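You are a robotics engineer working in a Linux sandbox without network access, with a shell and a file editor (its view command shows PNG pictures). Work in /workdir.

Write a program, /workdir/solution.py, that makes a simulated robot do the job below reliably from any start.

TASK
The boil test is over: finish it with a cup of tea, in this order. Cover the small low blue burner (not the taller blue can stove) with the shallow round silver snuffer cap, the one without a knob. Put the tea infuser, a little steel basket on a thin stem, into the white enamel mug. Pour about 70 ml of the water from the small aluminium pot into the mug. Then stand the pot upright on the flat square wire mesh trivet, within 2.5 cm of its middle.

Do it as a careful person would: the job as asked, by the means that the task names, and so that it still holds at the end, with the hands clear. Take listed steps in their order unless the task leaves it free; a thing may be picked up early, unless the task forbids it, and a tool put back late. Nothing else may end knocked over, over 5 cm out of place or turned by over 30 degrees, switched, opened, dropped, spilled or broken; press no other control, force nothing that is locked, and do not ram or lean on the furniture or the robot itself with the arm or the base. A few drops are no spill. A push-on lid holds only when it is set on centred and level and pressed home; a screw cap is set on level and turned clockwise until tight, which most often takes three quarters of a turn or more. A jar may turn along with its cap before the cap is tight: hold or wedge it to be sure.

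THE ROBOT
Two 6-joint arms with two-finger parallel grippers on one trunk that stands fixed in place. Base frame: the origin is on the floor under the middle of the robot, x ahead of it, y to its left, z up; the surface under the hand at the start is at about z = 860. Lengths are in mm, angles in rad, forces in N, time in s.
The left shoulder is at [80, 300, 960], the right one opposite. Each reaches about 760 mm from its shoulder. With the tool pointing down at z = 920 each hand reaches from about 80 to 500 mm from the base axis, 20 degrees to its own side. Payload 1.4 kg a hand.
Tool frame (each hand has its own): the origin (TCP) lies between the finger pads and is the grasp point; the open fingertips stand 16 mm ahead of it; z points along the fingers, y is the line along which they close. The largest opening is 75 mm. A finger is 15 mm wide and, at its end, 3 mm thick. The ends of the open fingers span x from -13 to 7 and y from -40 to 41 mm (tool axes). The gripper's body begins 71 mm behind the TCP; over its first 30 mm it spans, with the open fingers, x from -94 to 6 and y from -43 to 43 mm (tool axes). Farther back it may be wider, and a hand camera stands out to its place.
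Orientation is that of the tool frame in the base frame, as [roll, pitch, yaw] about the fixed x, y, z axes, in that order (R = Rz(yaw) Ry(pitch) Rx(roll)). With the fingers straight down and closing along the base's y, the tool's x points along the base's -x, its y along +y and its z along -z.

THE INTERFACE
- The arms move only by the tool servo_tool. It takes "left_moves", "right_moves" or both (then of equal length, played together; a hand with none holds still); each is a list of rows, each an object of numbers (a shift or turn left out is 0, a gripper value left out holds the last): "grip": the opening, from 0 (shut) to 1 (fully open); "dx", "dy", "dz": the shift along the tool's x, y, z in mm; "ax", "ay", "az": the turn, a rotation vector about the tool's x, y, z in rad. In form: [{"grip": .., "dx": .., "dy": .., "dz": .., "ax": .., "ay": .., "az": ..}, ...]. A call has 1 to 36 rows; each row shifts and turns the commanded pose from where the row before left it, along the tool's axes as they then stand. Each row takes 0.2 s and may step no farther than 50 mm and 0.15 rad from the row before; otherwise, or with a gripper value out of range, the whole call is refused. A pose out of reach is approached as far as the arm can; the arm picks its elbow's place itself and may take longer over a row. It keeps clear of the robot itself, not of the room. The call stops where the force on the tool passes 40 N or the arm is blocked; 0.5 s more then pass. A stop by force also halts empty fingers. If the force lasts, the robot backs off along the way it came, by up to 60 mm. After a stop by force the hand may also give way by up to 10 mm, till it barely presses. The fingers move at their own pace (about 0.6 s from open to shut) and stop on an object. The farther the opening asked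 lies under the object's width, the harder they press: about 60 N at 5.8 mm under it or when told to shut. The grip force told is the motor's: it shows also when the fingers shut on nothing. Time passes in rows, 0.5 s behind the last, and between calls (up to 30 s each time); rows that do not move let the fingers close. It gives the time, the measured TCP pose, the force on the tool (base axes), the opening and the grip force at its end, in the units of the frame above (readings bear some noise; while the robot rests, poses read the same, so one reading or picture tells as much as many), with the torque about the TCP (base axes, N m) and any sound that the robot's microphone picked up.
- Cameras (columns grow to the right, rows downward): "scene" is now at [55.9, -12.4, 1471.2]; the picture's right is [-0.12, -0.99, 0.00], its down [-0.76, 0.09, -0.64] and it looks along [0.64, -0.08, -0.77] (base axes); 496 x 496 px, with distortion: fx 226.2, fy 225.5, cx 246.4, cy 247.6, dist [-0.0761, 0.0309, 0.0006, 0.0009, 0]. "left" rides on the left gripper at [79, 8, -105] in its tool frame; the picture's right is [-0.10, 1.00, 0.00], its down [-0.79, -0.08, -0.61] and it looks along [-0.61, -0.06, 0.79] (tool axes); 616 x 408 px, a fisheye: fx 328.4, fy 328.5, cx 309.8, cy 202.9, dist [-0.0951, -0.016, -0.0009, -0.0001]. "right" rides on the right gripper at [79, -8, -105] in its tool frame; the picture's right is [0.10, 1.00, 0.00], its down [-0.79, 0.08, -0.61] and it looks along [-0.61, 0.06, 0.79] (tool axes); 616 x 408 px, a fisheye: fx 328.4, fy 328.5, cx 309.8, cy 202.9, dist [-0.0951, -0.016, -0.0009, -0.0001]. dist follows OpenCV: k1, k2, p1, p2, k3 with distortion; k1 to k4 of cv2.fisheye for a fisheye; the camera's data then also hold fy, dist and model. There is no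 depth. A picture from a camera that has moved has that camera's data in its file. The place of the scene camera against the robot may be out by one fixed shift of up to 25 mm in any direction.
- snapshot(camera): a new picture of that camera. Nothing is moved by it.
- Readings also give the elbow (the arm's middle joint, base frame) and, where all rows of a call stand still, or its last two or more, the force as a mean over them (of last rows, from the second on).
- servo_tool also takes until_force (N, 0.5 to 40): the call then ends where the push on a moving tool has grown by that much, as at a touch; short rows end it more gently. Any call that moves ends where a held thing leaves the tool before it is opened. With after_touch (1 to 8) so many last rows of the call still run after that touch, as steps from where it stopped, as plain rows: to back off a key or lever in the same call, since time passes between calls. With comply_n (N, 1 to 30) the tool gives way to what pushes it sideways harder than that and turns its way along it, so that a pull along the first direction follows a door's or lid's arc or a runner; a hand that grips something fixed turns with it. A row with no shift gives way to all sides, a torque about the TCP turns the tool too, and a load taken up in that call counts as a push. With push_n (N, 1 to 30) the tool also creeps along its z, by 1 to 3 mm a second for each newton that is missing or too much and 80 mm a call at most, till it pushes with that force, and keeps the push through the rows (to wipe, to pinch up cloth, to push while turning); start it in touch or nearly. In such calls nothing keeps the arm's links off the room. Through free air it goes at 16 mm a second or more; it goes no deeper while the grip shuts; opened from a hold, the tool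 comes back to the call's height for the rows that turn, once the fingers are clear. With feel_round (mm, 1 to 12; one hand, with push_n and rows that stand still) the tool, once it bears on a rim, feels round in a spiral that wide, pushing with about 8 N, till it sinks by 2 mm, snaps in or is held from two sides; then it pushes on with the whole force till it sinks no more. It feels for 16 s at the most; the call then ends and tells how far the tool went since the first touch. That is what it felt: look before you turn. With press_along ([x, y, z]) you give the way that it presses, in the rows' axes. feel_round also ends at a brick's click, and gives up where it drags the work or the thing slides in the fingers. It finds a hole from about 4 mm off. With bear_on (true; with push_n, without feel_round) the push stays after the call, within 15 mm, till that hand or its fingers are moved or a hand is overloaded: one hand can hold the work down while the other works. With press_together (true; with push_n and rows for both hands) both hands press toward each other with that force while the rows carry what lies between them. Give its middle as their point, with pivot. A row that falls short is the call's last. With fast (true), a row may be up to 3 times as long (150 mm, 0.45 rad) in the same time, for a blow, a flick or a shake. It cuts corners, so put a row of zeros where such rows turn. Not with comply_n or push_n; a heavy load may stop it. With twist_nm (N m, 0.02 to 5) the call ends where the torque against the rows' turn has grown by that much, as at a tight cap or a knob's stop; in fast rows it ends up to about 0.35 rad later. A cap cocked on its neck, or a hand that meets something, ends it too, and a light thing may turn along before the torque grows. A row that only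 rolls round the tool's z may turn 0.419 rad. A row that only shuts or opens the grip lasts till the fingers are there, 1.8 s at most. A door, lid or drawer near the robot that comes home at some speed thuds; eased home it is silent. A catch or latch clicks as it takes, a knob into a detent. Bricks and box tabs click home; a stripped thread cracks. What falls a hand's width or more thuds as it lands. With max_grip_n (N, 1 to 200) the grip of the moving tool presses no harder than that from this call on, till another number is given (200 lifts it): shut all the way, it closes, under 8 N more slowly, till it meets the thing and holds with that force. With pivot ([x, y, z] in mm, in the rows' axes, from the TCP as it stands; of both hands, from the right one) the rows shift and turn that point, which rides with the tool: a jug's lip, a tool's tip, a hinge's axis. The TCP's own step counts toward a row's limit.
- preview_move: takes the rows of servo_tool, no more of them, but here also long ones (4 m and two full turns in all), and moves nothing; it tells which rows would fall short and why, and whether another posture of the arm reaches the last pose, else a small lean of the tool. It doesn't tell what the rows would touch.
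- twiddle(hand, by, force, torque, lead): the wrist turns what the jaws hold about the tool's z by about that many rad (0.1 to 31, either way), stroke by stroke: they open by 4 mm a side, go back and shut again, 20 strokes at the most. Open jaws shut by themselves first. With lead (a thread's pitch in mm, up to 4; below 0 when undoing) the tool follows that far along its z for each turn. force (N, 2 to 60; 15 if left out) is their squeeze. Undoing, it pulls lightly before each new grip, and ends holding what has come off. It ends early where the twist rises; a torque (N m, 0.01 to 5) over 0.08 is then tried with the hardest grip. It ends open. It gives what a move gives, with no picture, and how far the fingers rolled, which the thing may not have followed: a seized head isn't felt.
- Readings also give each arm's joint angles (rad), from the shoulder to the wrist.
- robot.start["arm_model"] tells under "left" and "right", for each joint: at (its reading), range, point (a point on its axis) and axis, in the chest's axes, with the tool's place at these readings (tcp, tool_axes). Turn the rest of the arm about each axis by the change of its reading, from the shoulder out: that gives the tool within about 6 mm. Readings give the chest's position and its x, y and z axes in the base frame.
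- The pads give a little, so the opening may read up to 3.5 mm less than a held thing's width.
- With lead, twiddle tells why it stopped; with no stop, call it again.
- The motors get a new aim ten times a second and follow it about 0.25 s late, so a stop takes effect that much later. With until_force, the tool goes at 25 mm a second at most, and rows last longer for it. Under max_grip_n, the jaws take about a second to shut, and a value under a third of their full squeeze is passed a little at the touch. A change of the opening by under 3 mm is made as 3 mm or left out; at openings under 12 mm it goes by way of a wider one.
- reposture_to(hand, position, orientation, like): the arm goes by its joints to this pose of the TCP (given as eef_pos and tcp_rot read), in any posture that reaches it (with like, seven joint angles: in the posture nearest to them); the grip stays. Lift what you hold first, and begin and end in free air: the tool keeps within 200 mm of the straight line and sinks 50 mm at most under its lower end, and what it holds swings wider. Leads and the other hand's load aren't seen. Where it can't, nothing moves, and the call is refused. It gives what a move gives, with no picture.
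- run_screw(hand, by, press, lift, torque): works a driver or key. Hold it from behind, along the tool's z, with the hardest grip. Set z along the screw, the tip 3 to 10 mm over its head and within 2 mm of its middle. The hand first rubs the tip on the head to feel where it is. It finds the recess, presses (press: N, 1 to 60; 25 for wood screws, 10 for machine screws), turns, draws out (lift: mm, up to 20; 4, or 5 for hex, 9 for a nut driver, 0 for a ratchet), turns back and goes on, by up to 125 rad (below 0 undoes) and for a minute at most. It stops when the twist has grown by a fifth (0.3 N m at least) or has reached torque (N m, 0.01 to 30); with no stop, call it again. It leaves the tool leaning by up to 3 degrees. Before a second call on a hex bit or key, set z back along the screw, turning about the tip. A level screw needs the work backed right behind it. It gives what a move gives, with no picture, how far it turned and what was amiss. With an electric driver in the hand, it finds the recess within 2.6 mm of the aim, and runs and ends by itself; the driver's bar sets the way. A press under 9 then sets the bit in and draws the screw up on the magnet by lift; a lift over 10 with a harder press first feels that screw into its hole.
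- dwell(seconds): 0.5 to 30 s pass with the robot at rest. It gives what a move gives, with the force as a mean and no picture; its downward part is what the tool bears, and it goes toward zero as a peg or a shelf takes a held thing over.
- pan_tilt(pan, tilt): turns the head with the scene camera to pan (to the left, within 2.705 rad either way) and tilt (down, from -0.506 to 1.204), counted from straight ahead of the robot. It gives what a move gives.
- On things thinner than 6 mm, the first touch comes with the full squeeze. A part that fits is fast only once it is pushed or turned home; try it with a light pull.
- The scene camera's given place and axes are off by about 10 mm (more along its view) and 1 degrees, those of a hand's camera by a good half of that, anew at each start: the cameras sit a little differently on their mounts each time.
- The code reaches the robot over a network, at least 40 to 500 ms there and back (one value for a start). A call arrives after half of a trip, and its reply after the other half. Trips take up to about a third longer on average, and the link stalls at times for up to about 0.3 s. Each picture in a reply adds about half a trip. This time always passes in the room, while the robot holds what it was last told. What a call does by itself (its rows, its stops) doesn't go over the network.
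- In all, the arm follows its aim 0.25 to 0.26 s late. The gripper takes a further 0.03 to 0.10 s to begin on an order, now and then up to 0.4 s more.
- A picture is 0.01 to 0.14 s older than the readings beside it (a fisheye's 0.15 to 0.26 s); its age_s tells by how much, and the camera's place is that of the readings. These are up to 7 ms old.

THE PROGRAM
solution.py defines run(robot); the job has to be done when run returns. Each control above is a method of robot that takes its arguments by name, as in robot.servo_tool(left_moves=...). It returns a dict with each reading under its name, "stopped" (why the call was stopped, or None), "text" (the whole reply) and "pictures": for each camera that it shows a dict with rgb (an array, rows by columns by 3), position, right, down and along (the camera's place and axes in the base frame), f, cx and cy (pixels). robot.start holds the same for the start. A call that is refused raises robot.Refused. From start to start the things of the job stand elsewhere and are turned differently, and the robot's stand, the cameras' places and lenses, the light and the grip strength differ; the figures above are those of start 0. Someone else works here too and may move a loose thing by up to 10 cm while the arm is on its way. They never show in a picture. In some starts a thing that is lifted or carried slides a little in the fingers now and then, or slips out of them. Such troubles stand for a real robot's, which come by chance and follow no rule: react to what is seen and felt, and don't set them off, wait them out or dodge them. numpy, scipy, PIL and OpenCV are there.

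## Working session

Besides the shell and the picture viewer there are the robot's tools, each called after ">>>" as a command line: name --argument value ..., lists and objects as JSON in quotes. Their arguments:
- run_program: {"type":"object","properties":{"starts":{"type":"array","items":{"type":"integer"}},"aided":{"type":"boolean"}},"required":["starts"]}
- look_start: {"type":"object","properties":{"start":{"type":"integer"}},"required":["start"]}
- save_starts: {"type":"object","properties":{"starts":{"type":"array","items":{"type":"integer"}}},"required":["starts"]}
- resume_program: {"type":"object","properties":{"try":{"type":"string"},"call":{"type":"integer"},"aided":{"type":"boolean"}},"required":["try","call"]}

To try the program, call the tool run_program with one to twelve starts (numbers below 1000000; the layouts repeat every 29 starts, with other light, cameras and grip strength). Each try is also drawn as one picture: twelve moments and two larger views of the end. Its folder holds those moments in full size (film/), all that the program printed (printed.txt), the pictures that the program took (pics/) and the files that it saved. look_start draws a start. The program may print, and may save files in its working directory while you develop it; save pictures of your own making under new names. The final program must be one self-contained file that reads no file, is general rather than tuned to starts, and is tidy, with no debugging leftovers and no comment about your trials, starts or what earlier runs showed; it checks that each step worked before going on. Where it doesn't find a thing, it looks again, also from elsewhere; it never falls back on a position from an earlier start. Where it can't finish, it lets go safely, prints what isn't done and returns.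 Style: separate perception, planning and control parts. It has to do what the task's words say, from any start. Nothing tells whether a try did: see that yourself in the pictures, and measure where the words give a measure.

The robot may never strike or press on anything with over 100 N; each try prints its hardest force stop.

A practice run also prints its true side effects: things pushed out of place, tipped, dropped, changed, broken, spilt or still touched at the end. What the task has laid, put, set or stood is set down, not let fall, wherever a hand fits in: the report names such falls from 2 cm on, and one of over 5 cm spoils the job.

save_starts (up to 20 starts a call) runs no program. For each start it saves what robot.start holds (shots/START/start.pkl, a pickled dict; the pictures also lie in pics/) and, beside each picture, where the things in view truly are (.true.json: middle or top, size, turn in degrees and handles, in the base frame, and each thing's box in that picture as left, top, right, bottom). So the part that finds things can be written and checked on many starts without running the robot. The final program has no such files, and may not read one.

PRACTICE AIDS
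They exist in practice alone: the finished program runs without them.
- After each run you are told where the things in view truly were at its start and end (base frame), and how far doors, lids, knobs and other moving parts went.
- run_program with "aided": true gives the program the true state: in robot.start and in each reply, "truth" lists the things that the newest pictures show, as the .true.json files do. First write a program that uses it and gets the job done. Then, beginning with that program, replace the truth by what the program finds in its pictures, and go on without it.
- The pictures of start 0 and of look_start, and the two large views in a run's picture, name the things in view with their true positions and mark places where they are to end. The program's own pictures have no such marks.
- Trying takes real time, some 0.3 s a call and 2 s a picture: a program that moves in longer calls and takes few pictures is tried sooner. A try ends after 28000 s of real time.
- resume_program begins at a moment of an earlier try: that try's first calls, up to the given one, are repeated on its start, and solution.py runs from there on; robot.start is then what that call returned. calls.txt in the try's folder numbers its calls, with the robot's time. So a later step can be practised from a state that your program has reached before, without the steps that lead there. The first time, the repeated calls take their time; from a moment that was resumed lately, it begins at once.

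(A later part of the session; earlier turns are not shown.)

```bash
cd /workdir/dev; for d in ../runs/033_*; do echo $d; tail -25 $d/log.txt | cut -c1-260; done; cat sm.py; cat lib.py; cat ed.py
```

```text
../runs/033_start15
  shut 64.4 [ 0.99 -0.25  0.29] lag [-1.5  -3.7  -6.29] vs truth [ 0.4 -0.6 -1.9] tilt 0.0/0
   settle 9.4 5.4 [1.3 0.3 1.8] 0.8 sag 5.9
  v30 load 0.57 gap 64.2 [-0.8 -0.  -0.6  0.   0. ] vs truth [ 1.2 -1.6  1. ] tilt 0.8/1
 v31 left True 1204 1753 [ 0.6 -0.1  1.3 -0.1 -0.  -0.2] 2
PIV dropped cap [609.0, 129.0, 871.0] yaw -5.0 tilt 0 z [862.0, 881.0]
 v32 left True 1375 1781 [ 0.3  0.4  0.9 -0.1  0.1 -0.1] 2
  v32 pot 0.78 [-1  0] | bur 0.91 [ 0 -2] | snu 0.72 [-12   4] | tri 0.76 [0 1]
pick snuffer cap c134 left lean 42 swing -0 (24, 24, 4)
   settle -5.1 [-0.9 -1.8 -1.9] 0.3 sag -4.0
  v33 ready 0.66 [  4.1   -2.29 -10.41] vs truth [-7.2  1.6  2.6] tilt 0.8/0
  v33 pot 0.51 [-4  4] | bur 0.88 [0 0] | snu 0.50 [-14   0] | tri 0.74 [0 1]
Traceback (most recent call last):
  File "solution.py", line 169, in run
    try: main(s.wrap(robot))
         ~~~~^^^^^^^^^^^^^^^
  File "solution.py", line 1928, in _run
    H.take(CAP,goals_at(W.at[BURNER].pos+8*UP));arm=H.arm;arm.follow(H.planner.way_up(arm.pose,arm.load,860+h)[1:]);arm.load=None
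    ~~~~~~^^^^^^^^^^^^^^^^^^^^^^^^^^^^^^^^^^^^^
  File "solution.py", line 1737, in take
    self.pick(taken, *choice)
    ~~~~~~~~~^^^^^^^^^^^^^^^^
  File "solution.py", line 1644, in pick
    raise Setback(f"the {shape.name} isn't where it was")
<run_path>.Setback: the snuffer cap isn't where it was
USE 554 MB 49 s cpu 261 s 139 calls
../runs/033_start7
 v32 left True 731 1159 [-0.   0.8  1.  -0.2  0.  -0.2] 3
  v32 pot 0.57 [0 0] | bur 0.86 [ 2 -3] | snu 0.64 [-12   4]
pick snuffer cap c136 left lean 44 swing -0 (24, 24, 6)
   settle 4.5 4.9 [-0.8 -0.6  2.8] 0.3 sag 7.5
  v33 ready 0.65 [ 2.05  3.28 -6.6 ] vs truth [-11.8   5.7   6. ] tilt 0.3/0
   settle -9.0 -2.7 [-0.2 -0.7  0.8] 0.2 sag -1.9
   settle -1.9 -1.7 2.7 2.3 2.1 [ 0.6 -0.3  1.7] 0.3 sag 0.1
  shut 0.4 [-1.02  0.06 -1.96] lag [ 0.02 -0.46  2.14] vs truth [-40.8  10.7   6. ] tilt 0.3/0
Traceback (most recent call last):
  File "solution.py", line 169, in run
    try: main(s.wrap(robot))
         ~~~~^^^^^^^^^^^^^^^
  File "solution.py", line 1928, in _run
    H.take(CAP,goals_at(W.at[BURNER].pos+8*UP));arm=H.arm;arm.follow(H.planner.way_up(arm.pose,arm.load,860+h)[1:]);arm.load=None
    ~~~~~~^^^^^^^^^^^^^^^^^^^^^^^^^^^^^^^^^^^^^
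  File "solution.py", line 1737, in take
    self.pick(taken, *choice)
    ~~~~~~~~~^^^^^^^^^^^^^^^^
  File "solution.py", line 1652, in pick
    self.check_grip()
    ~~~~~~~~~~~~~~~^^
  File "solution.py", line 1607, in check_grip
    raise Setback(f"the {self.arm.load.shape.name} isn't in the hand")
<run_path>.Setback: the snuffer cap isn't in the hand
USE 560 MB 47 s cpu 307 s 152 calls
import sys,glob,re
def big(t,k=5):
    x=[round(float(u)) for u in t.strip('[]').split()];return str(x).replace(' ','') if max(map(abs,x))>=k else ''
for d in sorted(glob.glob(f'/workdir/runs/{sys.argv[1]}*')):
    L=open(d+'/log.txt').read();print('##',d.split('/')[-1],'search',*re.findall(r'search .*? (\d\.\d\d)',L),'unlocated',len(re.findall(r' v\d+ \w+ False',L)),'mount',*re.findall(r'mount \w+ (\S+)',L))
    o=[]
    for l in L.split('\n'):
        l=re.sub(r' +',' ',l).replace('[ ','[').replace(' ]',']').replace('.0,',',').replace('.0]',']')
        if m:=re.search(r'v(\d+) (ready) (\S+) (\[.*?\])',l): o.append(f'r{m[3][1:]}'+big(m[4]))
        elif m:=re.search(r'confirm (\S+) (\[.*?\])',l): o.append(f'c{m[1][1:]}'+big(m[2]))
        elif m:=re.search(r'v(\d+) load (\S+) gap (\S+) \[(.*?)\]',l):
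            
            if big(m[4]) or float(m[2])<.4: o.append(f'v{m[1]}L{m[2][1:]}'+big(m[4]))
        elif m:=re.match(r' (shut \S+|down) (\[.*?\])',l):
            x=[float(t) for t in m[2][1:-1].split()]
            if big(m[2]): o.append(m[1]+big(m[2]))
        elif re.match(r'CAM|USE|pick|shift|pour|SETBACK|Not done| STOP| SOUND| POURED|\w*Error',l): o.append(l.strip()[:9 if 'POURED' in l else 110].replace('lean ','l').replace('swing ','s'))
        elif l.startswith(" water"): o.append(re.sub(r" v\d+ \w+ True.*| handle.*","",l).replace(" water ","w"))
        elif l.startswith(' END'): o.append(re.sub(r' (sight|infuser|trivet).*','',l.strip()))
        elif l.startswith('==') and o: print(' ',' '.join(o).replace(', ',',').replace('pick ','').replace('snuffer ',''));o=[]
    print(' ',' '.join(o).replace(', ',',').replace('pick ','').replace('snuffer ',''))
import glob,os,sys,json,pickle,time
os.environ['OMP_NUM_THREADS']='1';os.environ['OPENBLAS_NUM_THREADS']='1'
for _f in ['/workdir/dev/src/1_base.py','/workdir/dev/src/devtools.py']+sorted(glob.glob('/workdir/dev/src/[2-9]*.py')):
    exec(compile(open(_f).read(),_f,'exec'))
from cam import save,grid,start,truth
def views(run,pick=None):
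    out=[];B=BenchMap({})
    for i,d in enumerate(pickle.load(open(sorted(glob.glob(f'/workdir/runs/{run}'))[0]+'/views.pkl','rb'))):
        if pick and not pick(i,d) and d['camera'] in B.wood: continue
        v=View.__new__(View);v.__dict__.update(d);v.i=i
        v.photo=Photo(cv2.imdecode(d['rgb'],1));v.clear=np.unpackbits(d['clear']).reshape(v.rgb.shape[:2]).astype(np.float32)
        for k in('pose','read','mount','tool','held'):
            if d.get(k):setattr(v,k,Pose(*d[k]))
        B.balance(v)
        if not pick or pick(i,d): out.append(v)
    return out
def show(v,s=1):
    im=v.rgb.astype(np.uint8)
    im=im[::-1,::-1] if v.fisheye else cv2.resize(im[140:340,100:400],(616,408),interpolation=cv2.INTER_CUBIC)
    im=cv2.resize(im,None,fx=s,fy=s,interpolation=cv2.INTER_AREA)
    cv2.putText(im,f'{v.i} {v.tag}',(4,14),0,.5,(0,255,0));return im
def crop(v,P,mm,size=300,lines=(),label=None,gamma=1):
    u=v.project(np.asarray(P,float));half=mm*v.focal[0]/np.linalg.norm(P-v.pose.pos);sg=-1 if v.fisheye else 1
    t=np.linspace(-half,half,size)*sg;g=(np.stack(np.meshgrid(t,t),-1)+u).astype(np.float32)
    im=cv2.remap((255*(v.rgb/255)**gamma).astype(np.uint8),g,None,cv2.INTER_CUBIC)
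    for l in lines:
        for p in ((v.project(np.asarray(l,float)).reshape(-1,2)-u)*sg/half+1)*(size-1)/2: cv2.circle(im,(int(p[0]*8),int(p[1]*8)),7,(0,255,0),-1,cv2.LINE_AA,3)
    cv2.putText(im,label or f'{getattr(v,"i","")}',(4,14),0,.45,(255,255,0));return im
SH=dict(cap=CAP,burner=BURNER,pot=POT,mug=MUG,infuser=INFUSER,trivet=TRIVET)
def foot(t,n):
    c=np.array([*t['centre'][:2],SH[n].floor if n in SH else 860.])
    if n=='mug':c-=16*heading(t['yaw']*DEG)
    if n=='pot':c-=5*heading((t['yaw']+90)*DEG)
    return c
def over(v,S,p,size=300,mm=None,label=None,gamma=.8):
    return crop(v,p.apply(UP*S.height/2),mm or max(S.radius*1.45,S.height*.62),size,[facing(l,v,p.pos[None],p.z) for l in S.lines],label,gamma)
BY={S.name:S for S in SH.values()}
def upright(v,P,mm,size=320,lines=(),label='',stretch=True):
    f=unit(P-v.pose.pos);r=unit(np.cross(f,UP));d=np.cross(f,r);t=np.linspace(-mm,mm,size)
    G=P+t[None,:,None]*r+t[:,None,None]*d
    im=cv2.remap(v.rgb,v.project(G).astype(np.float32),None,cv2.INTER_CUBIC)
    if stretch: c=im[size//4:-size//4,size//4:-size//4];lo,hi=np.percentile(c,[.5,99.5]);im=(im-lo)/(hi-lo)*215+20
    im=np.clip(im,0,255).astype(np.uint8)
    for l in lines:
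        q=np.asarray(l).reshape(-1,3)-v.pose.pos;q=q/(q@f)[:,None]*np.linalg.norm(P-v.pose.pos)
        for x,y in zip(q@r,q@d): cv2.circle(im,(int((x/mm+1)*(size-1)*4),int((y/mm+1)*(size-1)*4)),6,(0,255,0),-1,cv2.LINE_AA,3)
    cv2.putText(im,label,(4,14),0,.45,(255,255,0));return im
BY[STEM.name]=STEM
class F:
    def __init__(s,n):
        import glob; s.p=glob.glob(f'/workdir/dev/src/{n}*')[0]; s.s=open(s.p).read()
    def rep(s,a,b):
        assert s.s.count(a)==1,(s.s.count(a),a); s.s=s.s.replace(a,b); open(s.p,'w').write(s.s); return s
    def cut(s,a,b,new):
        i=s.s.index(a);j=s.s.index(b,i+1) if b else len(s.s); s.s=s.s[:i]+new+s.s[j:]; open(s.p,'w').write(s.s); return s
```

>>> run_program --starts '[1,20,10,12]' --aided true

```text
start 1: the program ran to its end; ended at 415 s after 187 calls; force stops 0; side effects: none; picture: runs/034_start1/film.png
truly, at the start (base frame, mm): silver snuffer cap middle [622.0, 147.0, 871.0], turned -111.0 degrees; small blue burner middle [626.0, 8.0, 873.0], turned -140.0 degrees; steel tea infuser middle [540.0, 152.0, 912.0], turned -136.0 degrees; enamel mug middle [556.0, -243.0, 900.0], turned 116.0 degrees; aluminium pot middle [757.0, -48.0, 891.0], turned 93.0 degrees; mesh trivet top top [495.0, 30.0, 862.0], turned -90.0 degrees; square mesh trivet middle [495.0, 30.0, 861.0], turned -90.0 degrees; lighter trigger middle [617.0, 490.0, 881.0], slid to -0.0 (shut 0.0, open 3.0); scale power button middle [669.0, -182.0, 876.0], slid to -0.0 (shut 0.0, open 2.0); scale tare button middle [693.0, -265.0, 876.0], slid to -0.0 (shut 0.0, open 2.0); green long lighter middle [619.0, 463.0, 870.0], turned -86.0 degrees; teaspoon middle [605.0, -500.0, 867.0], turned -87.0 degrees; white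 bottle cap middle [740.0, -345.0, 867.0], turned -90.0 degrees; black digital scale middle [736.0, -207.0, 869.0], turned -74.0 degrees; aluminium pot lid middle [745.0, 405.0, 870.0], turned -90.0 degrees; stopwatch start button middle [717.0, 492.0, 878.0], slid to -0.0 (shut 0.0, open 2.0)
truly, at the end (base frame, mm): silver snuffer cap middle [625.0, 8.0, 879.0], turned -122.0 degrees; small blue burner middle [626.0, 8.0, 873.0], turned -139.0 degrees; steel tea infuser middle [550.0, -257.0, 916.0], turned 162.0 degrees; enamel mug middle [556.0, -243.0, 900.0], turned 116.0 degrees; aluminium pot middle [757.0, -48.0, 891.0], turned 93.0 degrees; mesh trivet top top [495.0, 30.0, 862.0], turned -90.0 degrees; teaspoon middle [605.0, -500.0, 867.0], turned -87.0 degrees; green long lighter middle [619.0, 463.0, 870.0], turned -86.0 degrees; sponge middle [640.0, -665.0, 876.0]
truly, parts that move: lighter trigger slides from 0 (shut) to 3 (open) mm: -0 at the start, -0 to -0 on the way, -0 at the end; scale power button slides from 0 (shut) to 2 (open) mm: -0 at the start, -0 to -0 on the way, -0 at the end; scale tare button slides from 0 (shut) to 2 (open) mm: -0 at the start, -0 to -0 on the way, -0 at the end; stopwatch start button slides from 0 (shut) to 2 (open) mm: -0 at the start, -0 to -0 on the way, -0 at the end; stopwatch reset button slides from 0 (shut) to 2 (open) mm: -0 at the start, -0 to -0 on the way, -0 at the end; thermometer power button slides from 0 (shut) to 2 (open) mm: -0 at the start, -0 to -0 on the way, -0 at the end; thermometer unit button slides from 0 (shut) to 2 (open) mm: -0 at the start, -0 to -0 on the way, -0 at the end

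start 20: the program ran to its end; ended at 854 s after 420 calls; force stops 0; side effects: none; picture: runs/034_start20/film.png
truly, at the start (base frame, mm): silver snuffer cap middle [710.0, 168.0, 871.0], turned 115.0 degrees; small blue burner middle [696.0, 71.0, 873.0], turned 174.0 degrees; steel tea infuser middle [473.0, 160.0, 912.0], turned 150.0 degrees; enamel mug middle [550.0, -205.0, 900.0], turned -154.0 degrees; aluminium pot middle [697.0, -47.0, 891.0], turned 178.0 degrees; mesh trivet top top [545.0, 30.0, 862.0], turned -90.0 degrees; square mesh trivet middle [545.0, 30.0, 861.0], turned -90.0 degrees; lighter trigger middle [667.0, 490.0, 881.0], slid to -0.0 (shut 0.0, open 3.0); scale power button middle [719.0, -182.0, 876.0], slid to -0.0 (shut 0.0, open 2.0); green long lighter middle [669.0, 463.0, 870.0], turned -86.0 degrees; teaspoon middle [655.0, -500.0, 867.0], turned -87.0 degrees; scale tare button middle [743.0, -265.0, 876.0], slid to -0.0 (shut 0.0, open 2.0); white bottle cap middle [790.0, -345.0, 867.0], turned -90.0 degrees; black digital scale middle [786.0, -207.0, 869.0], turned -74.0 degrees; aluminium pot lid middle [795.0, 405.0, 870.0], turned -90.0 degrees; stopwatch start button middle [767.0, 492.0, 878.0], slid to -0.0 (shut 0.0, open 2.0)
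truly, at the end (base frame, mm): silver snuffer cap middle [695.0, 72.0, 879.0], turned 109.0 degrees; small blue burner middle [693.0, 72.0, 873.0], turned 174.0 degrees; steel tea infuser middle [547.0, -201.0, 916.0], turned 109.0 degrees; enamel mug middle [550.0, -205.0, 900.0], turned -154.0 degrees; aluminium pot middle [550.0, 28.0, 891.0], turned -126.0 degrees; mesh trivet top top [545.0, 30.0, 862.0], turned -90.0 degrees; lighter trigger middle [667.0, 490.0, 881.0], slid to -0.0 (shut 0.0, open 3.0); teaspoon middle [655.0, -500.0, 867.0], turned -87.0 degrees; green long lighter middle [669.0, 463.0, 870.0], turned -86.0 degrees
truly, parts that move: lighter trigger slides from 0 (shut) to 3 (open) mm: -0 at the start, -0 to -0 on the way, -0 at the end; scale power button slides from 0 (shut) to 2 (open) mm: -0 at the start, -0 to -0 on the way, -0 at the end; scale tare button slides from 0 (shut) to 2 (open) mm: -0 at the start, -0 to -0 on the way, -0 at the end; stopwatch start button slides from 0 (shut) to 2 (open) mm: -0 at the start, -0 to -0 on the way, -0 at the end; stopwatch reset button slides from 0 (shut) to 2 (open) mm: -0 at the start, -0 to -0 on the way, -0 at the end; thermometer power button slides from 0 (shut) to 2 (open) mm: -0 at the start, -0 to -0 on the way, -0 at the end

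start 10: the program ran to its end; ended at 554 s after 284 calls; force stops 0; side effects: spilled 15 ml or g; something was spilt; picture: runs/034_start10/film.png
truly, at the start (base frame, mm): silver snuffer cap middle [625.0, 161.0, 871.0], turned 47.0 degrees; small blue burner middle [647.0, 68.0, 873.0], turned 74.0 degrees; steel tea infuser middle [558.0, 241.0, 912.0], turned 31.0 degrees; enamel mug middle [495.0, -218.0, 900.0], turned 172.0 degrees; aluminium pot middle [615.0, -22.0, 891.0], turned 77.0 degrees; mesh trivet top top [495.0, 30.0, 862.0], turned -90.0 degrees; square mesh trivet middle [495.0, 30.0, 861.0], turned -90.0 degrees; lighter trigger middle [617.0, 490.0, 881.0], slid to -0.0 (shut 0.0, open 3.0); green long lighter middle [619.0, 463.0, 870.0], turned -86.0 degrees; aluminium pot lid middle [745.0, 405.0, 870.0], turned -90.0 degrees; teaspoon middle [605.0, -500.0, 867.0], turned -87.0 degrees; scale power button middle [669.0, -182.0, 876.0], slid to -0.0 (shut 0.0, open 2.0); aluminium heat sheet middle [694.0, 30.0, 861.0], turned -90.0 degrees; scale tare button middle [693.0, -265.0, 876.0], slid to -0.0 (shut 0.0, open 2.0); stopwatch reset button middle [722.0, 515.0, 878.0], slid to -0.0 (shut 0.0, open 2.0); grey stopwatch middle [735.0, 500.0, 868.0], turned -102.0 degrees
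truly, at the end (base frame, mm): silver snuffer cap middle [648.0, 68.0, 879.0], turned -6.0 degrees; small blue burner middle [647.0, 68.0, 873.0], turned 74.0 degrees; steel tea infuser middle [495.0, -224.0, 916.0], turned -12.0 degrees; enamel mug middle [495.0, -218.0, 900.0], turned 172.0 degrees; aluminium pot middle [491.0, 33.0, 891.0], turned 73.0 degrees; mesh trivet top top [495.0, 30.0, 862.0], turned -90.0 degrees; teaspoon middle [605.0, -500.0, 867.0], turned -87.0 degrees; green long lighter middle [619.0, 463.0, 870.0], turned -86.0 degrees
truly, parts that move: lighter trigger slides from 0 (shut) to 3 (open) mm: -0 at the start, -0 to -0 on the way, -0 at the end; scale power button slides from 0 (shut) to 2 (open) mm: -0 at the start, -0 to -0 on the way, -0 at the end; scale tare button slides from 0 (shut) to 2 (open) mm: -0 at the start, -0 to -0 on the way, -0 at the end; stopwatch reset button slides from 0 (shut) to 2 (open) mm: -0 at the start, -0 to -0 on the way, -0 at the end; stopwatch start button slides from 0 (shut) to 2 (open) mm: -0 at the start, -0 to -0 on the way, -0 at the end

start 12: the program ran to its end; ended at 488 s after 210 calls; force stops 0; side effects: none; picture: runs/034_start12/film.png
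truly, at the start (base frame, mm): silver snuffer cap middle [718.0, 174.0, 871.0], turned -71.0 degrees; small blue burner middle [677.0, 38.0, 873.0], turned 7.0 degrees; steel tea infuser middle [605.0, 0.0, 912.0], turned 113.0 degrees; enamel mug middle [498.0, -242.0, 900.0], turned -170.0 degrees; aluminium pot middle [678.0, -67.0, 891.0], turned 89.0 degrees; mesh trivet top top [545.0, 30.0, 862.0], turned -90.0 degrees; square mesh trivet middle [545.0, 30.0, 861.0], turned -90.0 degrees; lighter trigger middle [667.0, 490.0, 881.0], slid to -0.0 (shut 0.0, open 3.0); green long lighter middle [669.0, 463.0, 870.0], turned -86.0 degrees; aluminium pot lid middle [795.0, 405.0, 870.0], turned -90.0 degrees; teaspoon middle [655.0, -500.0, 867.0], turned -87.0 degrees; stopwatch start button middle [767.0, 492.0, 878.0], slid to -0.0 (shut 0.0, open 2.0); aluminium heat sheet middle [744.0, 30.0, 861.0], turned -90.0 degrees; stopwatch reset button middle [772.0, 515.0, 878.0], slid to -0.0 (shut 0.0, open 2.0); scale tare button middle [743.0, -265.0, 876.0], slid to -0.0 (shut 0.0, open 2.0); grey stopwatch middle [785.0, 500.0, 868.0], turned -102.0 degrees
truly, at the end (base frame, mm): silver snuffer cap middle [673.0, 41.0, 879.0], turned -98.0 degrees; small blue burner middle [677.0, 38.0, 873.0], turned 7.0 degrees; steel tea infuser middle [497.0, -244.0, 916.0], turned 92.0 degrees; enamel mug middle [498.0, -242.0, 900.0], turned -170.0 degrees; aluminium pot middle [543.0, 30.0, 891.0], turned 103.0 degrees; mesh trivet top top [545.0, 30.0, 862.0], turned -90.0 degrees; teaspoon middle [655.0, -500.0, 867.0], turned -87.0 degrees; green long lighter middle [669.0, 463.0, 870.0], turned -86.0 degrees
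truly, parts that move: lighter trigger slides from 0 (shut) to 3 (open) mm: -0 at the start, -0 to -0 on the way, -0 at the end; stopwatch start button slides from 0 (shut) to 2 (open) mm: -0 at the start, -0 to -0 on the way, -0 at the end; stopwatch reset button slides from 0 (shut) to 2 (open) mm: -0 at the start, -0 to -0 on the way, -0 at the end; scale tare button slides from 0 (shut) to 2 (open) mm: -0 at the start, -0 to -0 on the way, -0 at the end; scale power button slides from 0 (shut) to 2 (open) mm: -0 at the start, -0 to -0 on the way, -0 at the end
```

```bash
cd /workdir/dev; python3 sm.py 034
```

```text
## 034_start1 search 0.72 0.64 0.83 0.58 0.65 0.82 unlocated 0 mount 0.98 0.96
  shift infuser [400. 0. 860.] infuser c46 left l28 s0 (24,24,0) r.69 cap c76 left l46 s0 (24,24,8) r.66[3,5,-1] c.88 END [5.87 -0.49 8.] bur 0.00
  infuser c130 right l34 s0 (24,24,6) r.71 END 0.76
  w3 [95. 87. 95.] Not done: pour the water and stand the pot on the trivet (the pot can't be taken to its place) USE 545 MB 84 s cpu 415 s 187 calls
## 034_start10 search 0.67 0.76 0.65 0.62 0.59 0.78 unlocated 0 mount 0.97 0.93
  cap c46 left l48 s40 (24,24,20) r.68[-2,-8,1] c.85 END [3.21 -1.8 8.] bur 0.00
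  infuser c95 left l56 s0 (13,14,28) r.45[-6,2,5] v21L.63[-1,0,5,0,0] END 0.66
  w3 [99. 97. 100.] pot c156 right l48 s0 (24,24,2) r.61 SOUND heard: thud STOP 175 right [476.8 -139.8 1072.] t: 347.8 SETBACK 175 the right arm stopped: stopped in row 18 (right hand): the held thing left the tool; the commanded w3 [89. 82. 87.] pot c202 right l46 s-10 (24,24,2) r.59 pour c229 39.0 85.2 way -64 hand -20 c.63 v45L.59[-1,0,5,0,0] w4 [26. 33. 27.] END tri 0.75 [0 -2] [2.14 0.69 2.] POURED 60 USE 635 MB 84 s cpu 554 s 284 calls
## 034_start12 search 0.69 0.72 0.79 0.65 0.61 0.78 unlocated 0 mount 0.99 0.97
  cap c46 left l52 s0 (13,14,14) r.69 v14L.63[-6,-2,4,0,-4] c.84 END [-1.04 2.51 8.] bur 0.00
  infuser c84 right l46 s0 (24,24,18) r.58 shut 10.1[-1,2,-6] END 0.71
  w3 [100. 94. 100.] pot c138 right l52 s0 (24,24,6) r.71 pour c164 34.8 77.3 way -66 hand -22 c.51 w3 [43. 48. 41.] END tri 0.70 [-2 -4] [3.45 1.06 2.] POURED 54 USE 595 MB 66 s cpu 488 s 210 calls
## 034_start20 search 0.62 0.73 0.81 0.63 0.68 0.81 unlocated 0 mount 0.99 0.97
  cap c46 left l54 s0 (6,9,24) r.70[-5,2,-1] SETBACK 71 the cap can't be set down there as it is held cap c85 left l54 s0 (6,9,24) r.73[-7,2,-1] c.00 SETBACK 108 the burner isn't under the cap shift cap [600. 160. 860.] cap c125 left l54 s0 (13,14,36) r.72 cap c158 left l52 s-31 (13,14,30) r.72 v28L.44[2,-1,-6,0,0] c.00 SETBACK 181 the burner isn't under the cap cap c199 left l52 s-31 (13,14,30) r.57 c.84 END [1.3 0.5 8.] bur 0.00
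  infuser c242 right l48 s0 (24,24,20) r.71 shut 10.2[-1,0,-6] v44L.65[1,0,-5,0,0] down[6,1,6] END 0.85
  w3 [95. 95. 94.] shift pot [640. -60. 860.] pot c298 right l60 s0 (24,24,39) r.53 v52L.37[3,0,-5,0,0] STOP 312 right [643.4 -64. 955.4] t: 638.6 SETBACK 312 the right arm stopped: stopped in row 10 (right hand): the held thing left the tool; the commanded w3 [94. 91. 93.] pot c336 right l60 s-35 (24,24,33) r.56 pour c363 37.1 81.3 way 85 hand 41 c.51[-5,-4,1] w6 [22. 19. 20.] END tri 0.76 [0 0] [1.13 2.88 2.] POURED 72 USE 728 MB 195 s cpu 854 s 420 calls
```

```bash
cd /workdir/runs; for d in 031_start9 034_start10 034_start20; do echo "## $d"; grep -n -B9 -A12 "STOP" $d/log.txt | cut -c1-250; done; ls 034_start10
```

```text
## 031_start9
94-  v32 pot 0.66 [4 0] | snu 0.71 [2 0]
95-pick pot c174 right lean 60 swing -25 (24, 24, 32)
96-   settle -2.9 [-0.2  1.   1.5] 0.2 sag -2.3
97-  v33 ready 0.54 [-5.99 -0.84  1.7 ] vs truth [ 0.1 -2.5  0. ] tilt 0.0/0
98-   settle -6.1 -2.8 2.5 2.9 3.6 [ 0.   0.3 -0.1] 0.3 sag -3.0
99-   settle -3.0 -2.2 [0.  0.1 0.6] 0.3 sag -7.2
100-  shut 62.6 [ 0.27 -0.04 -0.29] lag [-1.05  0.04 -6.97] vs truth [-0.9 -1.5  0. ] tilt 0.0/0
101-   settle 12.7 7.1 5.8 5.9 4.6 [-0.6  0.9  3.8] 0.3 sag 20.0
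102-  v34 load 0.54 gap 62.6 [-0.6 -0.   1.4  0.   0. ] vs truth [ 0.9 -2.5  1.6] tilt 0.4/1
103:  STOP 198 right [ 684.9 -125.8 1049.5] t: 381.3
104-left_eef_pos: [299.8, 429.8, 1058.6]
105-left_tcp_rot: [3.129, 0.173, -2.656]
106-left_force: [-0.3, -1.4, -0.1]
107-left_moment: [-0.03, -0.01, 0.02]
108-left_finger_gap: 75.1
109-left_grip_force: 0.1
110-left_joint angles: [-0.489, 0.058, 0.0, 1.433, 1.478, 1.583, -0.003]
111-left_elbow: [91.0, 315.9, 1224.1]
112-right_eef_pos: [683.8, -123.1, 1055.8]
113-right_tcp_rot: [3.027, 1.094, 2.901]
114-right_force: [2.9, 1.6, 1.0]
115-r
## 034_start10
81-pick pot c156 right lean 48 swing 0 (24, 24, 2)
82-   settle 3.8 4.6 [-0.8  0.1  2.1] 0.3 sag 6.8
83-  v30 ready 0.61 [1.59 1.48 1.68] vs truth [3.7 1.6 1.5] tilt 0.0/0
84-   settle -10.8 -3.5 [-0.8  0.1 -0.9] 0.1 sag -4.6
85-   settle [-0.5  0.  -1.8] 0.2 sag -4.6
86-  shut 62.3 [2.05 0.25 2.62] lag [-2.3  -0.61 -6.63] vs truth [2.7 0.6 1.5] tilt 0.0/0
87-   settle 10.3 7.7 6.0 5.7 [ 0.4 -0.1  2.5] 0.7 sag 19.1
88-  v31 load 0.57 gap 62.3 [-0.8  0.5  2.1 -0.  -1.5] vs truth [3.3 1.7 1.5] tilt 0.3/1
89-  SOUND heard: thud
90:  STOP 175 right [ 476.8 -139.8 1072. ] t: 347.8
91-left_eef_pos: [302.9, 435.1, 1058.0]
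92-left_tcp_rot: [-3.096, 0.199, -2.667]
93-left_force: [-0.9, -1.0, 0.3]
94-left_moment: [-0.01, 0.03, 0.01]
95-left_finger_gap: 75.0
96-left_grip_force: 0.1
97-left_joint angles: [-0.532, 0.054, 0.0, 1.44, 1.452, 1.515, -0.056]
98-left_elbow: [90.0, 317.0, 1223.8]
99-right_eef_pos: [479.5, -144.9, 1062.3]
100-right_tcp_rot: [3.129, 0.787, 2.972]
101-right_force: [-0.9, -0.1, 0.3]
102-r
## 034_start20
151-shift pot [640. -60. 860.]
152-pick pot c298 right lean 60 swing 0 (24, 24, 39)
153-   settle [ 2.5 -0.3 -0.6] 0.5 sag 0.0
154-  v51 ready 0.53 [3.81 0.74 1.4 ] vs truth [ 8.7 -2.3  1.3] tilt 0.0/0
155-   settle -4.5 [ 1.7 -0.3 -0. ] 0.3 sag -3.6
156-   settle [ 0.5 -0.4 -1.8] 0.3 sag -3.6
157-  shut 62.6 [-0.56  0.46  1.34] lag [ 2.33 -0.86 -4.91] vs truth [ 7.7 -3.3  1.3] tilt 0.0/0
158-   settle 11.3 5.3 [-0.7  0.   1.8] 0.1 sag 9.7
159-  v52 load 0.37 gap 62.6 [ 2.7  0.5 -4.6  0.   0. ] vs truth [ 2.7 -3.7  1. ] tilt 0.3/0
160:  STOP 312 right [643.4 -64.  955.4] t: 638.6
161-left_eef_pos: [301.3, 417.9, 1054.7]
162-left_tcp_rot: [3.137, 0.152, -2.573]
163-left_force: [0.2, 0.0, -0.4]
164-left_moment: [0.05, 0.0, 0.01]
165-left_finger_gap: 75.0
166-left_grip_force: 0.2
167-left_joint angles: [-0.459, 0.058, 0.0, 1.45, 1.484, 1.592, 0.11]
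168-left_elbow: [92.1, 316.0, 1223.9]
169-right_eef_pos: [641.3, -63.5, 953.7]
170-right_tcp_rot: [-3.11, 1.061, -2.677]
171-right_force: [0.2, -0.7, -0.4]
172-right_mo
calls.txt
film
film.png
lag.pkl
log.txt
pics
printed.txt
solution.py
states.pkl
views.pkl
```

```bash
cd /workdir/runs; sed -n 172,178p 034_start10/calls.txt | cut -c1-400; sed -n 309,314p 034_start20/calls.txt | cut -c1-400; sed -n 195,200p 031_start9/calls.txt | cut -c1-400; grep -l "left the tool" */log.txt */printed.txt; grep -h "SETBACK" 0[123]*/log.txt | cut -c1-150 | sed 's/SETBACK [0-9]*//' | sort | uniq -c | sort -rn
```

```text
172 341.3 s servo_tool
173 342.1 s servo_tool
174 342.2 s snapshot
175 347.8 s servo_tool
176 348.9 s servo_tool
177 349.7 s servo_tool
178 350.9 s servo_tool
309 634.0 s servo_tool
310 634.7 s servo_tool
311 634.8 s snapshot
312 638.6 s servo_tool
313 639.7 s servo_tool
314 640.5 s servo_tool
195 375.2 s servo_tool
196 376.1 s servo_tool
197 376.2 s snapshot
198 381.3 s servo_tool
199 382.5 s servo_tool
200 383.4 s servo_tool
031_start9/log.txt
034_start10/log.txt
034_start20/log.txt
      3  the snuffer cap can't be set down there as it is held
      2  the infuser isn't in the mug
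      2  the burner isn't under the snuffer cap
      1  there is no clear way for the snuffer cap
      1  the snuffer cap isn't where it was
      1  the snuffer cap isn't in the hand
      1  the right arm stopped: stopped in row 18 (right hand): the held thing left the tool; the commanded pose is now the measured one
      1  the right arm stopped: stopped in row 12 (right hand): the held thing left the tool; the commanded pose is now the measured one
      1  the right arm stopped: stopped in row 10 (right hand): the held thing left the tool; the commanded pose is now the measured one
      1  the pot can't be set down there as it is held
      1  the left arm stopped: stopped in row 6 (left hand): the force on the tool passed its limit at 40 N (the readings are from after the stop); 
      1  the left arm stopped: stopped in row 1 (left hand): the force on the tool passed its limit at 40 N (the readings are from after the stop); 
      1  the left arm stopped: stopped in row 1 (left hand): the force on the tool passed its limit at 40 N (the readings are from after the stop);
      1  the left arm stopped: it fell short
```

View /workdir/runs/034_start10/film.png

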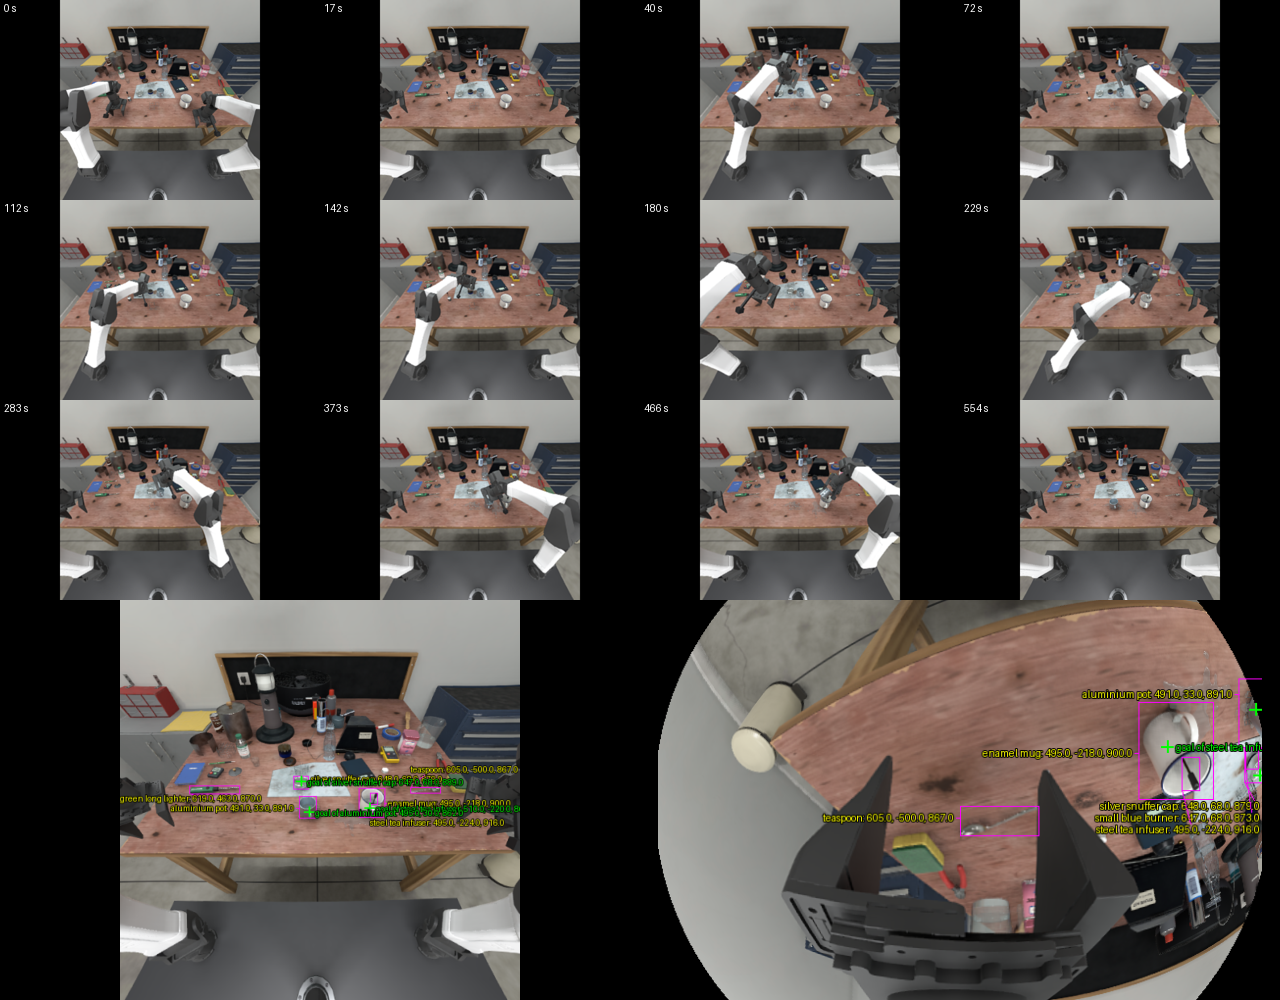

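```bash
cd /workdir/dev; cat t7.py | head -30; cat t8.py | head -20; cat tplan.py; sed -n '/== cover/,/== put/p' ../runs/034_start20/log.txt | cut -c1-200
```

```text
from tplan import *
def restore(run,call=None):
    S=pickle.load(open(glob.glob(f'/workdir/runs/{run}')[0]+'/states.pkl','rb'));d=S[call or max(S)]
    s=int(run.split('start')[1]);M=models(s%29)
    M[0].bench.belief={k:(np.array(b),None) for k,b in d['belief'].items()}
    return M,{BY[k]:Pose(np.array(p[0]),np.array(p[1])) for k,p in d['at'].items()}
if __name__=='__main__':
  M,W=restore('028_start20',112);k=M[0].kin
  print({S.name:p.pos for S,p in W.items()})
  P=Planner(M[0],W,[CAP,BURNER])
  for pad,h in [([-2,0,11],14),([0,0,13],18)]:
   for lean in (48,50,52,54,56,58):
    o=[]
    for f in (W[CAP].pos,W[BURNER].pos+8*UP):
        ax=tool_axes(M[0].outward(f),lean*DEG);t=Pose(f+UP*h-ax@pad,ax)
        o+=[round(k.inverse(t)[1],1),round(k.inverse(M[0].as_read(t))[1],1),round(k.inverse(M[0].as_read(t.shifted(28*UP)))[1],1),round(P.room(t),1),round(t.apply(P.LENS)[2]-861.5),'|']
    print(pad,h,lean,*o,(k.inverse(M[0].as_read(t))[0]/DEG).round())
from t7 import *
def state(run,call):
    S=pickle.load(open(glob.glob(f'/workdir/runs/{run}')[0]+'/states.pkl','rb'));d=S[call];M,W=restore(run,call);m=M[d['side']=='right']
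    l=d['arms'][d['side']][2];P=lambda p:Pose(np.array(p[0]),np.array(p[1]));load=l and Load(BY[l[0]],P(l[1]))
    return m,W,load
if __name__=='__main__':
  for run in('031_start9','031_start8','031_start20','028_start4','028_start47'):
    S=pickle.load(open(glob.glob(f'/workdir/runs/{run}')[0]+'/states.pkl','rb'))
    for l in pickle.load(open(f'../runs/{run}/lag.pkl','rb')):
        if l[4] and len(l[1])>10:
            m,W,load=state(run,l[5]-1);F=[]
            for q in l[1]: rd=m.kin.forward(q);F.append(((rd+m.error(q,rd.pos))@load.pose).pos)
            F=np.array(F)
            if np.linalg.norm(F[-1]-F[0])>40: print(run[9:],l[5],load.shape.name[:3],F[0,:2].round(),F[-1,:2].round(),(F[::3,2]-860).round().astype(int),round(F[-1,2]-860))
from lib import *
def models(s,rng=None):
    st=start(s);bench=BenchMap(dict(left=Kinematics.ERROR_SPREADS,right=Kinematics.ERROR_SPREADS))
    M=[ArmModel(a,Kinematics(st['arm_model'][a],np.array(st['chest position'])),bench) for a in('left','right')]
    for m,y in zip(M,(8,-8)):
        m.mount=Pose(np.array([79.,y,-105]),np.eye(3))
        if rng: bench.belief[m.side]=(rng.normal(size=22)*Kinematics.ERROR_SPREADS*np.r_[[.5,.5,.5,1,1,1],[.3]*16],None)
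    return M
def things(s):
    T=truth(s);return {S:Pose(foot(T[Dev.N[n]],n),turn(UP*DEG*(T[Dev.N[n]]['yaw']+120*(n=='pot')))) for n,S in SH.items()}
def desc(r):
    if not r:return 'NONE'
    p,t=r;return f"{p.model.side[0]} l{np.arccos(-t.z[2])/DEG:.0f} s{wrap(bearing(t.z)-p.model.outward(t.pos))/DEG:.0f} {DEV.plan}"
if __name__=='__main__':
  for s in range(int(sys.argv[1]),29,2):
    M=models(s);W=things(s);out=[];t0=time.time()
    P=lambda:[Planner(m,W) for m in M]
    out.append(desc(choose_grasp(P(),CAP,lambda p,l,r:p.over(l,W[BURNER].pos+8*UP,r))));W[CAP]=W[BURNER].shifted(8*UP);t1=time.time()
    out.append(desc(choose_grasp(P(),INFUSER,lambda p,l,r:p.over(l,W[MUG].pos+[-14,0,4],r))));W[INFUSER]=W[MUG].shifted([-14,0,4]);t2=time.time()
    J=Job.__new__(Job);J.at=W
    out.append(desc(choose_grasp(P(),POT,J.can_serve(75*DEG))))
    print(s,' | '.join(out).replace(', ',','),np.diff([t0,t1,t2,time.time()]).round())
== cover the burner 42 73.1
 v11 left True 710 1504 [-2.   0.8 -0.7 -0.1 -0.  -0.1] 4
  v11 pot 0.78 [ 2 -2] | bur 0.83 [ 2 -2] | snu 0.71 [2 0]
pick snuffer cap c46 left lean 54 swing 0 (6, 9, 24)
   settle -5.3 -3.9 3.0 3.4 5.0 4.2 3.0 [-0.3 -0.5  1.9] 0.2 sag 6.5
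  v12 ready 0.70 [-4.73  1.86 -0.74] vs truth [ 3.8 -0.6 -0.7] tilt 0.0/0
   settle -10.9 -5.8 [-0.   0.7  0.8] 0.2 sag -6.8
   settle -4.3 2.5 3.3 4.1 2.8 [ 0.1 -0.4  1.7] 0.1 sag -0.8
  shut 63.2 [-0.49  0.4  -4.17] lag [ 1.49 -0.52  3.27] vs truth [ 4.8 -0.6 -0.7] tilt 0.0/0
   settle 13.8 [ 0.5 -0.6  0.6] 0.2 sag 10.1
  v13 load 0.51 gap 63.2 [ 2.3 -1.7 -3.9  0.   0. ] vs truth [ 0.2 -1.   0.5] tilt 0.1/0
SETBACK 71 the snuffer cap can't be set down there as it is held
   settle -14.7 -5.4 [-0.6  0.2 -0.6] 0.2 sag -6.0
 v14 left True 634 1454 [ 0.1 -0.9 -0.  -0.1  0.2  0. ] 1
  v14 pot 0.75 [ 1 -2] | bur 0.84 [-4  2] | snu 0.70 [ 4 -1]
 v15 left True 834 1520 [-1.4  0.2 -0.4 -0.2 -0.  -0. ] 3
  v15 pot 0.77 [ 1 -2] | bur 0.84 [ 1 -1] | snu 0.69 [0 0]
pick snuffer cap c85 left lean 54 swing 0 (6, 9, 24)
   settle -5.0 -3.8 [0.5 0.1 0.2] 0.2 sag -7.0
  v16 ready 0.73 [-7.06  2.3  -1.22] vs truth [ 3.3 -0.5 -1.2] tilt 0.0/0
   settle 2.3 [-1.   0.3 -0.3] 0.4 sag -5.1
   settle -1.4 [-0.4 -0.4 -0.4] 0.1 sag -6.3
  shut 63.2 [0.21 0.46 0.33] lag [ 0.3  -0.37 -6.55] vs truth [ 3.3 -0.5 -1.2] tilt 0.0/0
   settle 13.4 9.1 [-0.  -0.4 -1.8] 0.2 sag 11.7
  v17 load 0.62 gap 63.2 [-1.1 -0.1  0.6  0.   0. ] vs truth [ 5.3 -0.7  0.4] tilt 0.2/0
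   settle -19.1 [ 0.4 -0.3 -0.5] 0.1 sag -3.6
  v18 load 0.48 gap 62.9 [ 3.4 -0.7  1.6  0.   3.8] vs truth [ 3.8 -3.8 -1.3] tilt 1.3/3
  v18 
  v19 load 0.47 gap 62.9 [-0.2  0.1  0.3  0.   0. ] vs truth [ 4.2 -3.9 -1.3] tilt 1.3/3
  confirm 0.00 [0. 0. 0.] vs truth [ 7.  -3.5 -0.5] tilt 0.0/0
SETBACK 108 the burner isn't under the snuffer cap
   settle -6.9 [-0.5  1.7 -0. ] 0.3 sag -5.5
 v20 left True 684 1258 [ 1.5 -0.1  0.1 -0.  -0.  -0.1] 2
  v20 mug 0.74 [ 2 -3] | pot 0.74 [ 0 -1] | bur 0.86 [0 0] | snu 0.77 [6 0]
 v21 left True 1044 1577 [-1.5 -0.8 -0.7 -0.1  0.  -0.2] 4
  v21 pot 0.75 [ 0 -2] | bur 0.84 [-1  0] | snu 0.67 [-5  0]
 v22 left True 1270 1619 [ 0.5 -1.   0.2 -0.1  0.1 -0.1] 2
  v22 pot 0.77 [0 0] | bur 0.84 [0 0] | snu 0.67 [0 0]
shift snuffer cap [600. 160. 860.]
pick snuffer cap c125 left lean 54 swing 0 (13, 14, 36)
   settle -7.4 [-0.1 -0.5 -2.5] 0.5 sag -5.8
  v23 ready 0.72 [-1.41  0.49 -1.6 ] vs truth [ 3.4 -0.2 -1.6] tilt 0.0/0
   settle [ 0.4 -0.3  0.9] 0.1 sag -5.8
   settle -2.6 2.8 [ 0.2 -0.1  1. ] 0.3 sag -6.6
  shut 62.9 [-0.22  0.22 -1.55] lag [ 0.92 -0.6  -4.94] vs truth [ 3.4 -1.2 -1.6] tilt 0.0/0
   settle 14.2 5.3 [ 0.7 -0.4  2.9] 0.2 sag 8.9
  v24 load 0.62 gap 62.9 [-1.7 -0.7  0.3 -0.  -0.4] vs truth [ 5.8 -1.6  0.2] tilt 0.2/0
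  v25 load 0.66 gap 62.9 [ 0.3  0.1 -0.2  0.   0. ] vs truth [ 1.7  0.5 -1. ] tilt 1.4/1
   settle -13.8 [ 0.8  0.3 -0.6] 0.2 sag -2.1
   settle -2.1 [-0.5 -0.2 -0.6] 0.3 sag -3.7
   settle -1.7 -1.4 -1.3 [-1.7 -0.4 -1.2] 0.8 sag -7.2
  down [1.73 0.42 0.16] lag [-3.49 -2.06 -8.1 ]
 v26 left True 801 1507 [-0.1  0.5  0.3 -0.1 -0.  -0. ] 0
  v26 mug 0.70 [ 3 -3] | pot 0.75 [ 2 -1] | bur 0.83 [0 0] | snu 0.67 [-1 -2] | tri 0.70 [1 1]
pick snuffer cap c158 left lean 52 swing -31 (13, 14, 30)
   settle -5.0 [ 0.4 -1.3 -1.1] 0.3 sag -3.9
  v27 ready 0.72 [ 3.78 -2.08 -2.48] vs truth [ 3.8 -4.2 -3. ] tilt 0.0/2
   settle 2.7 [ 1.3 -0.   0.5] 0.4 sag -1.7
   settle -1.9 -0.5 [-1.6  1.  -0.3] 0.4 sag -3.7
  shut 63.2 [ 1.85 -0.86  0.27] lag [ 0.14 -0.77 -3.75] vs truth [ 3.8 -3.2 -4. ] tilt 0.0/2
   settle 12.9 [-0.3  0.3  2.5] 0.4 sag 6.5
  v28 load 0.44 gap 63.2 [ 1.9 -0.7 -5.9  0.   0. ] vs truth [ 0.2  0.6 -0.6] tilt 0.7/1
   settle -14.1 -5.1 [-0.1 -0.5  1.1] 0.3 sag -8.7
  v29 load 0.56 gap 63.2 [-0.8  0.1  0.8  0.   0. ] vs truth [ 4.4 -3.4 -0.1] tilt 7.8/9
  v29 
  v30 load 0.59 gap 63.2 [-0.9 -0.7  1.2  0.   0. ] vs truth [ 5.5 -4.6 -0.1] tilt 7.8/9
  confirm 0.00 [0. 0. 0.] vs truth [ 6.5 -3.  -0.5] tilt 0.0/0
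SETBACK 181 the burner isn't under the snuffer cap
   settle -4.6 -2.6 [-1.2 -0.3 -2.1] 0.2 sag -5.6
 v31 left True 817 1402 [ 0.4 -0.5 -0.1  0.  -0.  -0.1] 1
  v31 mug 0.74 [ 2 -2] | pot 0.77 [0 0] | bur 0.87 [0 0]
 v32 left True 954 1837 [-0.2  0.2 -0.   0.  -0.  -0.1] 0
  v32 mug 0.64 [ 3 -2] | pot 0.81 [ 1 -1] | bur 0.84 [-1  0] | snu 0.66 [-4  1] | tri 0.79 [1 0]
 v33 left True 1039 1785 [-0.8  0.2 -0.4 -0.  -0.  -0.1] 1
  v33 mug 0.68 [ 2 -2] | pot 0.71 [0 0] | bur 0.83 [0 0] | snu 0.64 [3 3] | tri 0.78 [0 0]
pick snuffer cap c199 left lean 52 swing -31 (13, 14, 30)
   settle -3.5 [ 0.  -2.8 -0.3] 0.4 sag -2.8
  v34 ready 0.57 [ 1.52 -2.57 -0.71] vs truth [ 2.  -0.4 -0.7] tilt 0.0/2
   settle -1.8 -1.3 [-0.9  0.5  0.6] 0.1 sag -5.2
   settle 0.6 [-1.  -0.8 -0.3] 0.3 sag -4.7
  shut 62.9 [2.03 0.43 0.33] lag [ 0.24 -2.43 -4.82] vs truth [ 1.  -1.4 -0.7] tilt 0.0/2
   settle 11.8 [-0.6 -0.   1.1] 0.4 sag 4.7
  v35 load 0.58 gap 62.9 [ 0.2 -0.9  0.6  0.  -2.2] vs truth [ 2.2 -1.1 -0.6] tilt 1.9/1
   settle -3.5 -3.6 [ 0.   0.8 -1. ] 0.6 sag -0.9
  v36 load 0.62 gap 62.9 [-0.  -0.3  0.4  0.   0. ] vs truth [ 8.4 -5.2  0.5] tilt 7.4/7
  v36 pot 0.52 [2 3] | bur 0.82 [ 8 -4]
  v37 load 0.63 gap 62.9 [-0.2 -0.   0.3  0.   0. ] vs truth [ 8.7 -5.3  0.5] tilt 7.4/7
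  confirm 0.84 [ 2.67 -1.15  2.05] vs truth [ 8.2 -4.6  1.5] tilt 0.0/0
   settle 3.5 [-0.3  0.8  0.1] 0.4 sag 1.9
   settle -9.9 -2.2 [-0.4  0.5  0.2] 0.4 sag -7.7
   settle [-0.4  0.1 -0. ] 0.3 sag -7.7
  down [ 0.35 -0.06 -0.99] lag [ 0.48 -1.02 -7.75]
 v38 left True 908 1572 [ 1.5  0.1  0.6  0.   0.  -0. ] 3
  v38 mug 0.67 [2 0] | pot 0.78 [0 0] | snu 0.70 [1 0]
  END [1.3 0.5 8. ] bur 0.00 sight 0.0 wide 0.09 [-14 -14] cap [695.0, 72.0, 879.0] yaw 109.0 tilt 0 z [870.0, 889.0] burner [693.0, 72.0, 873.0] yaw 174.0 tilt 0 z [862.0, 884.0]
== put the infuser into the mug 235 486.5
```

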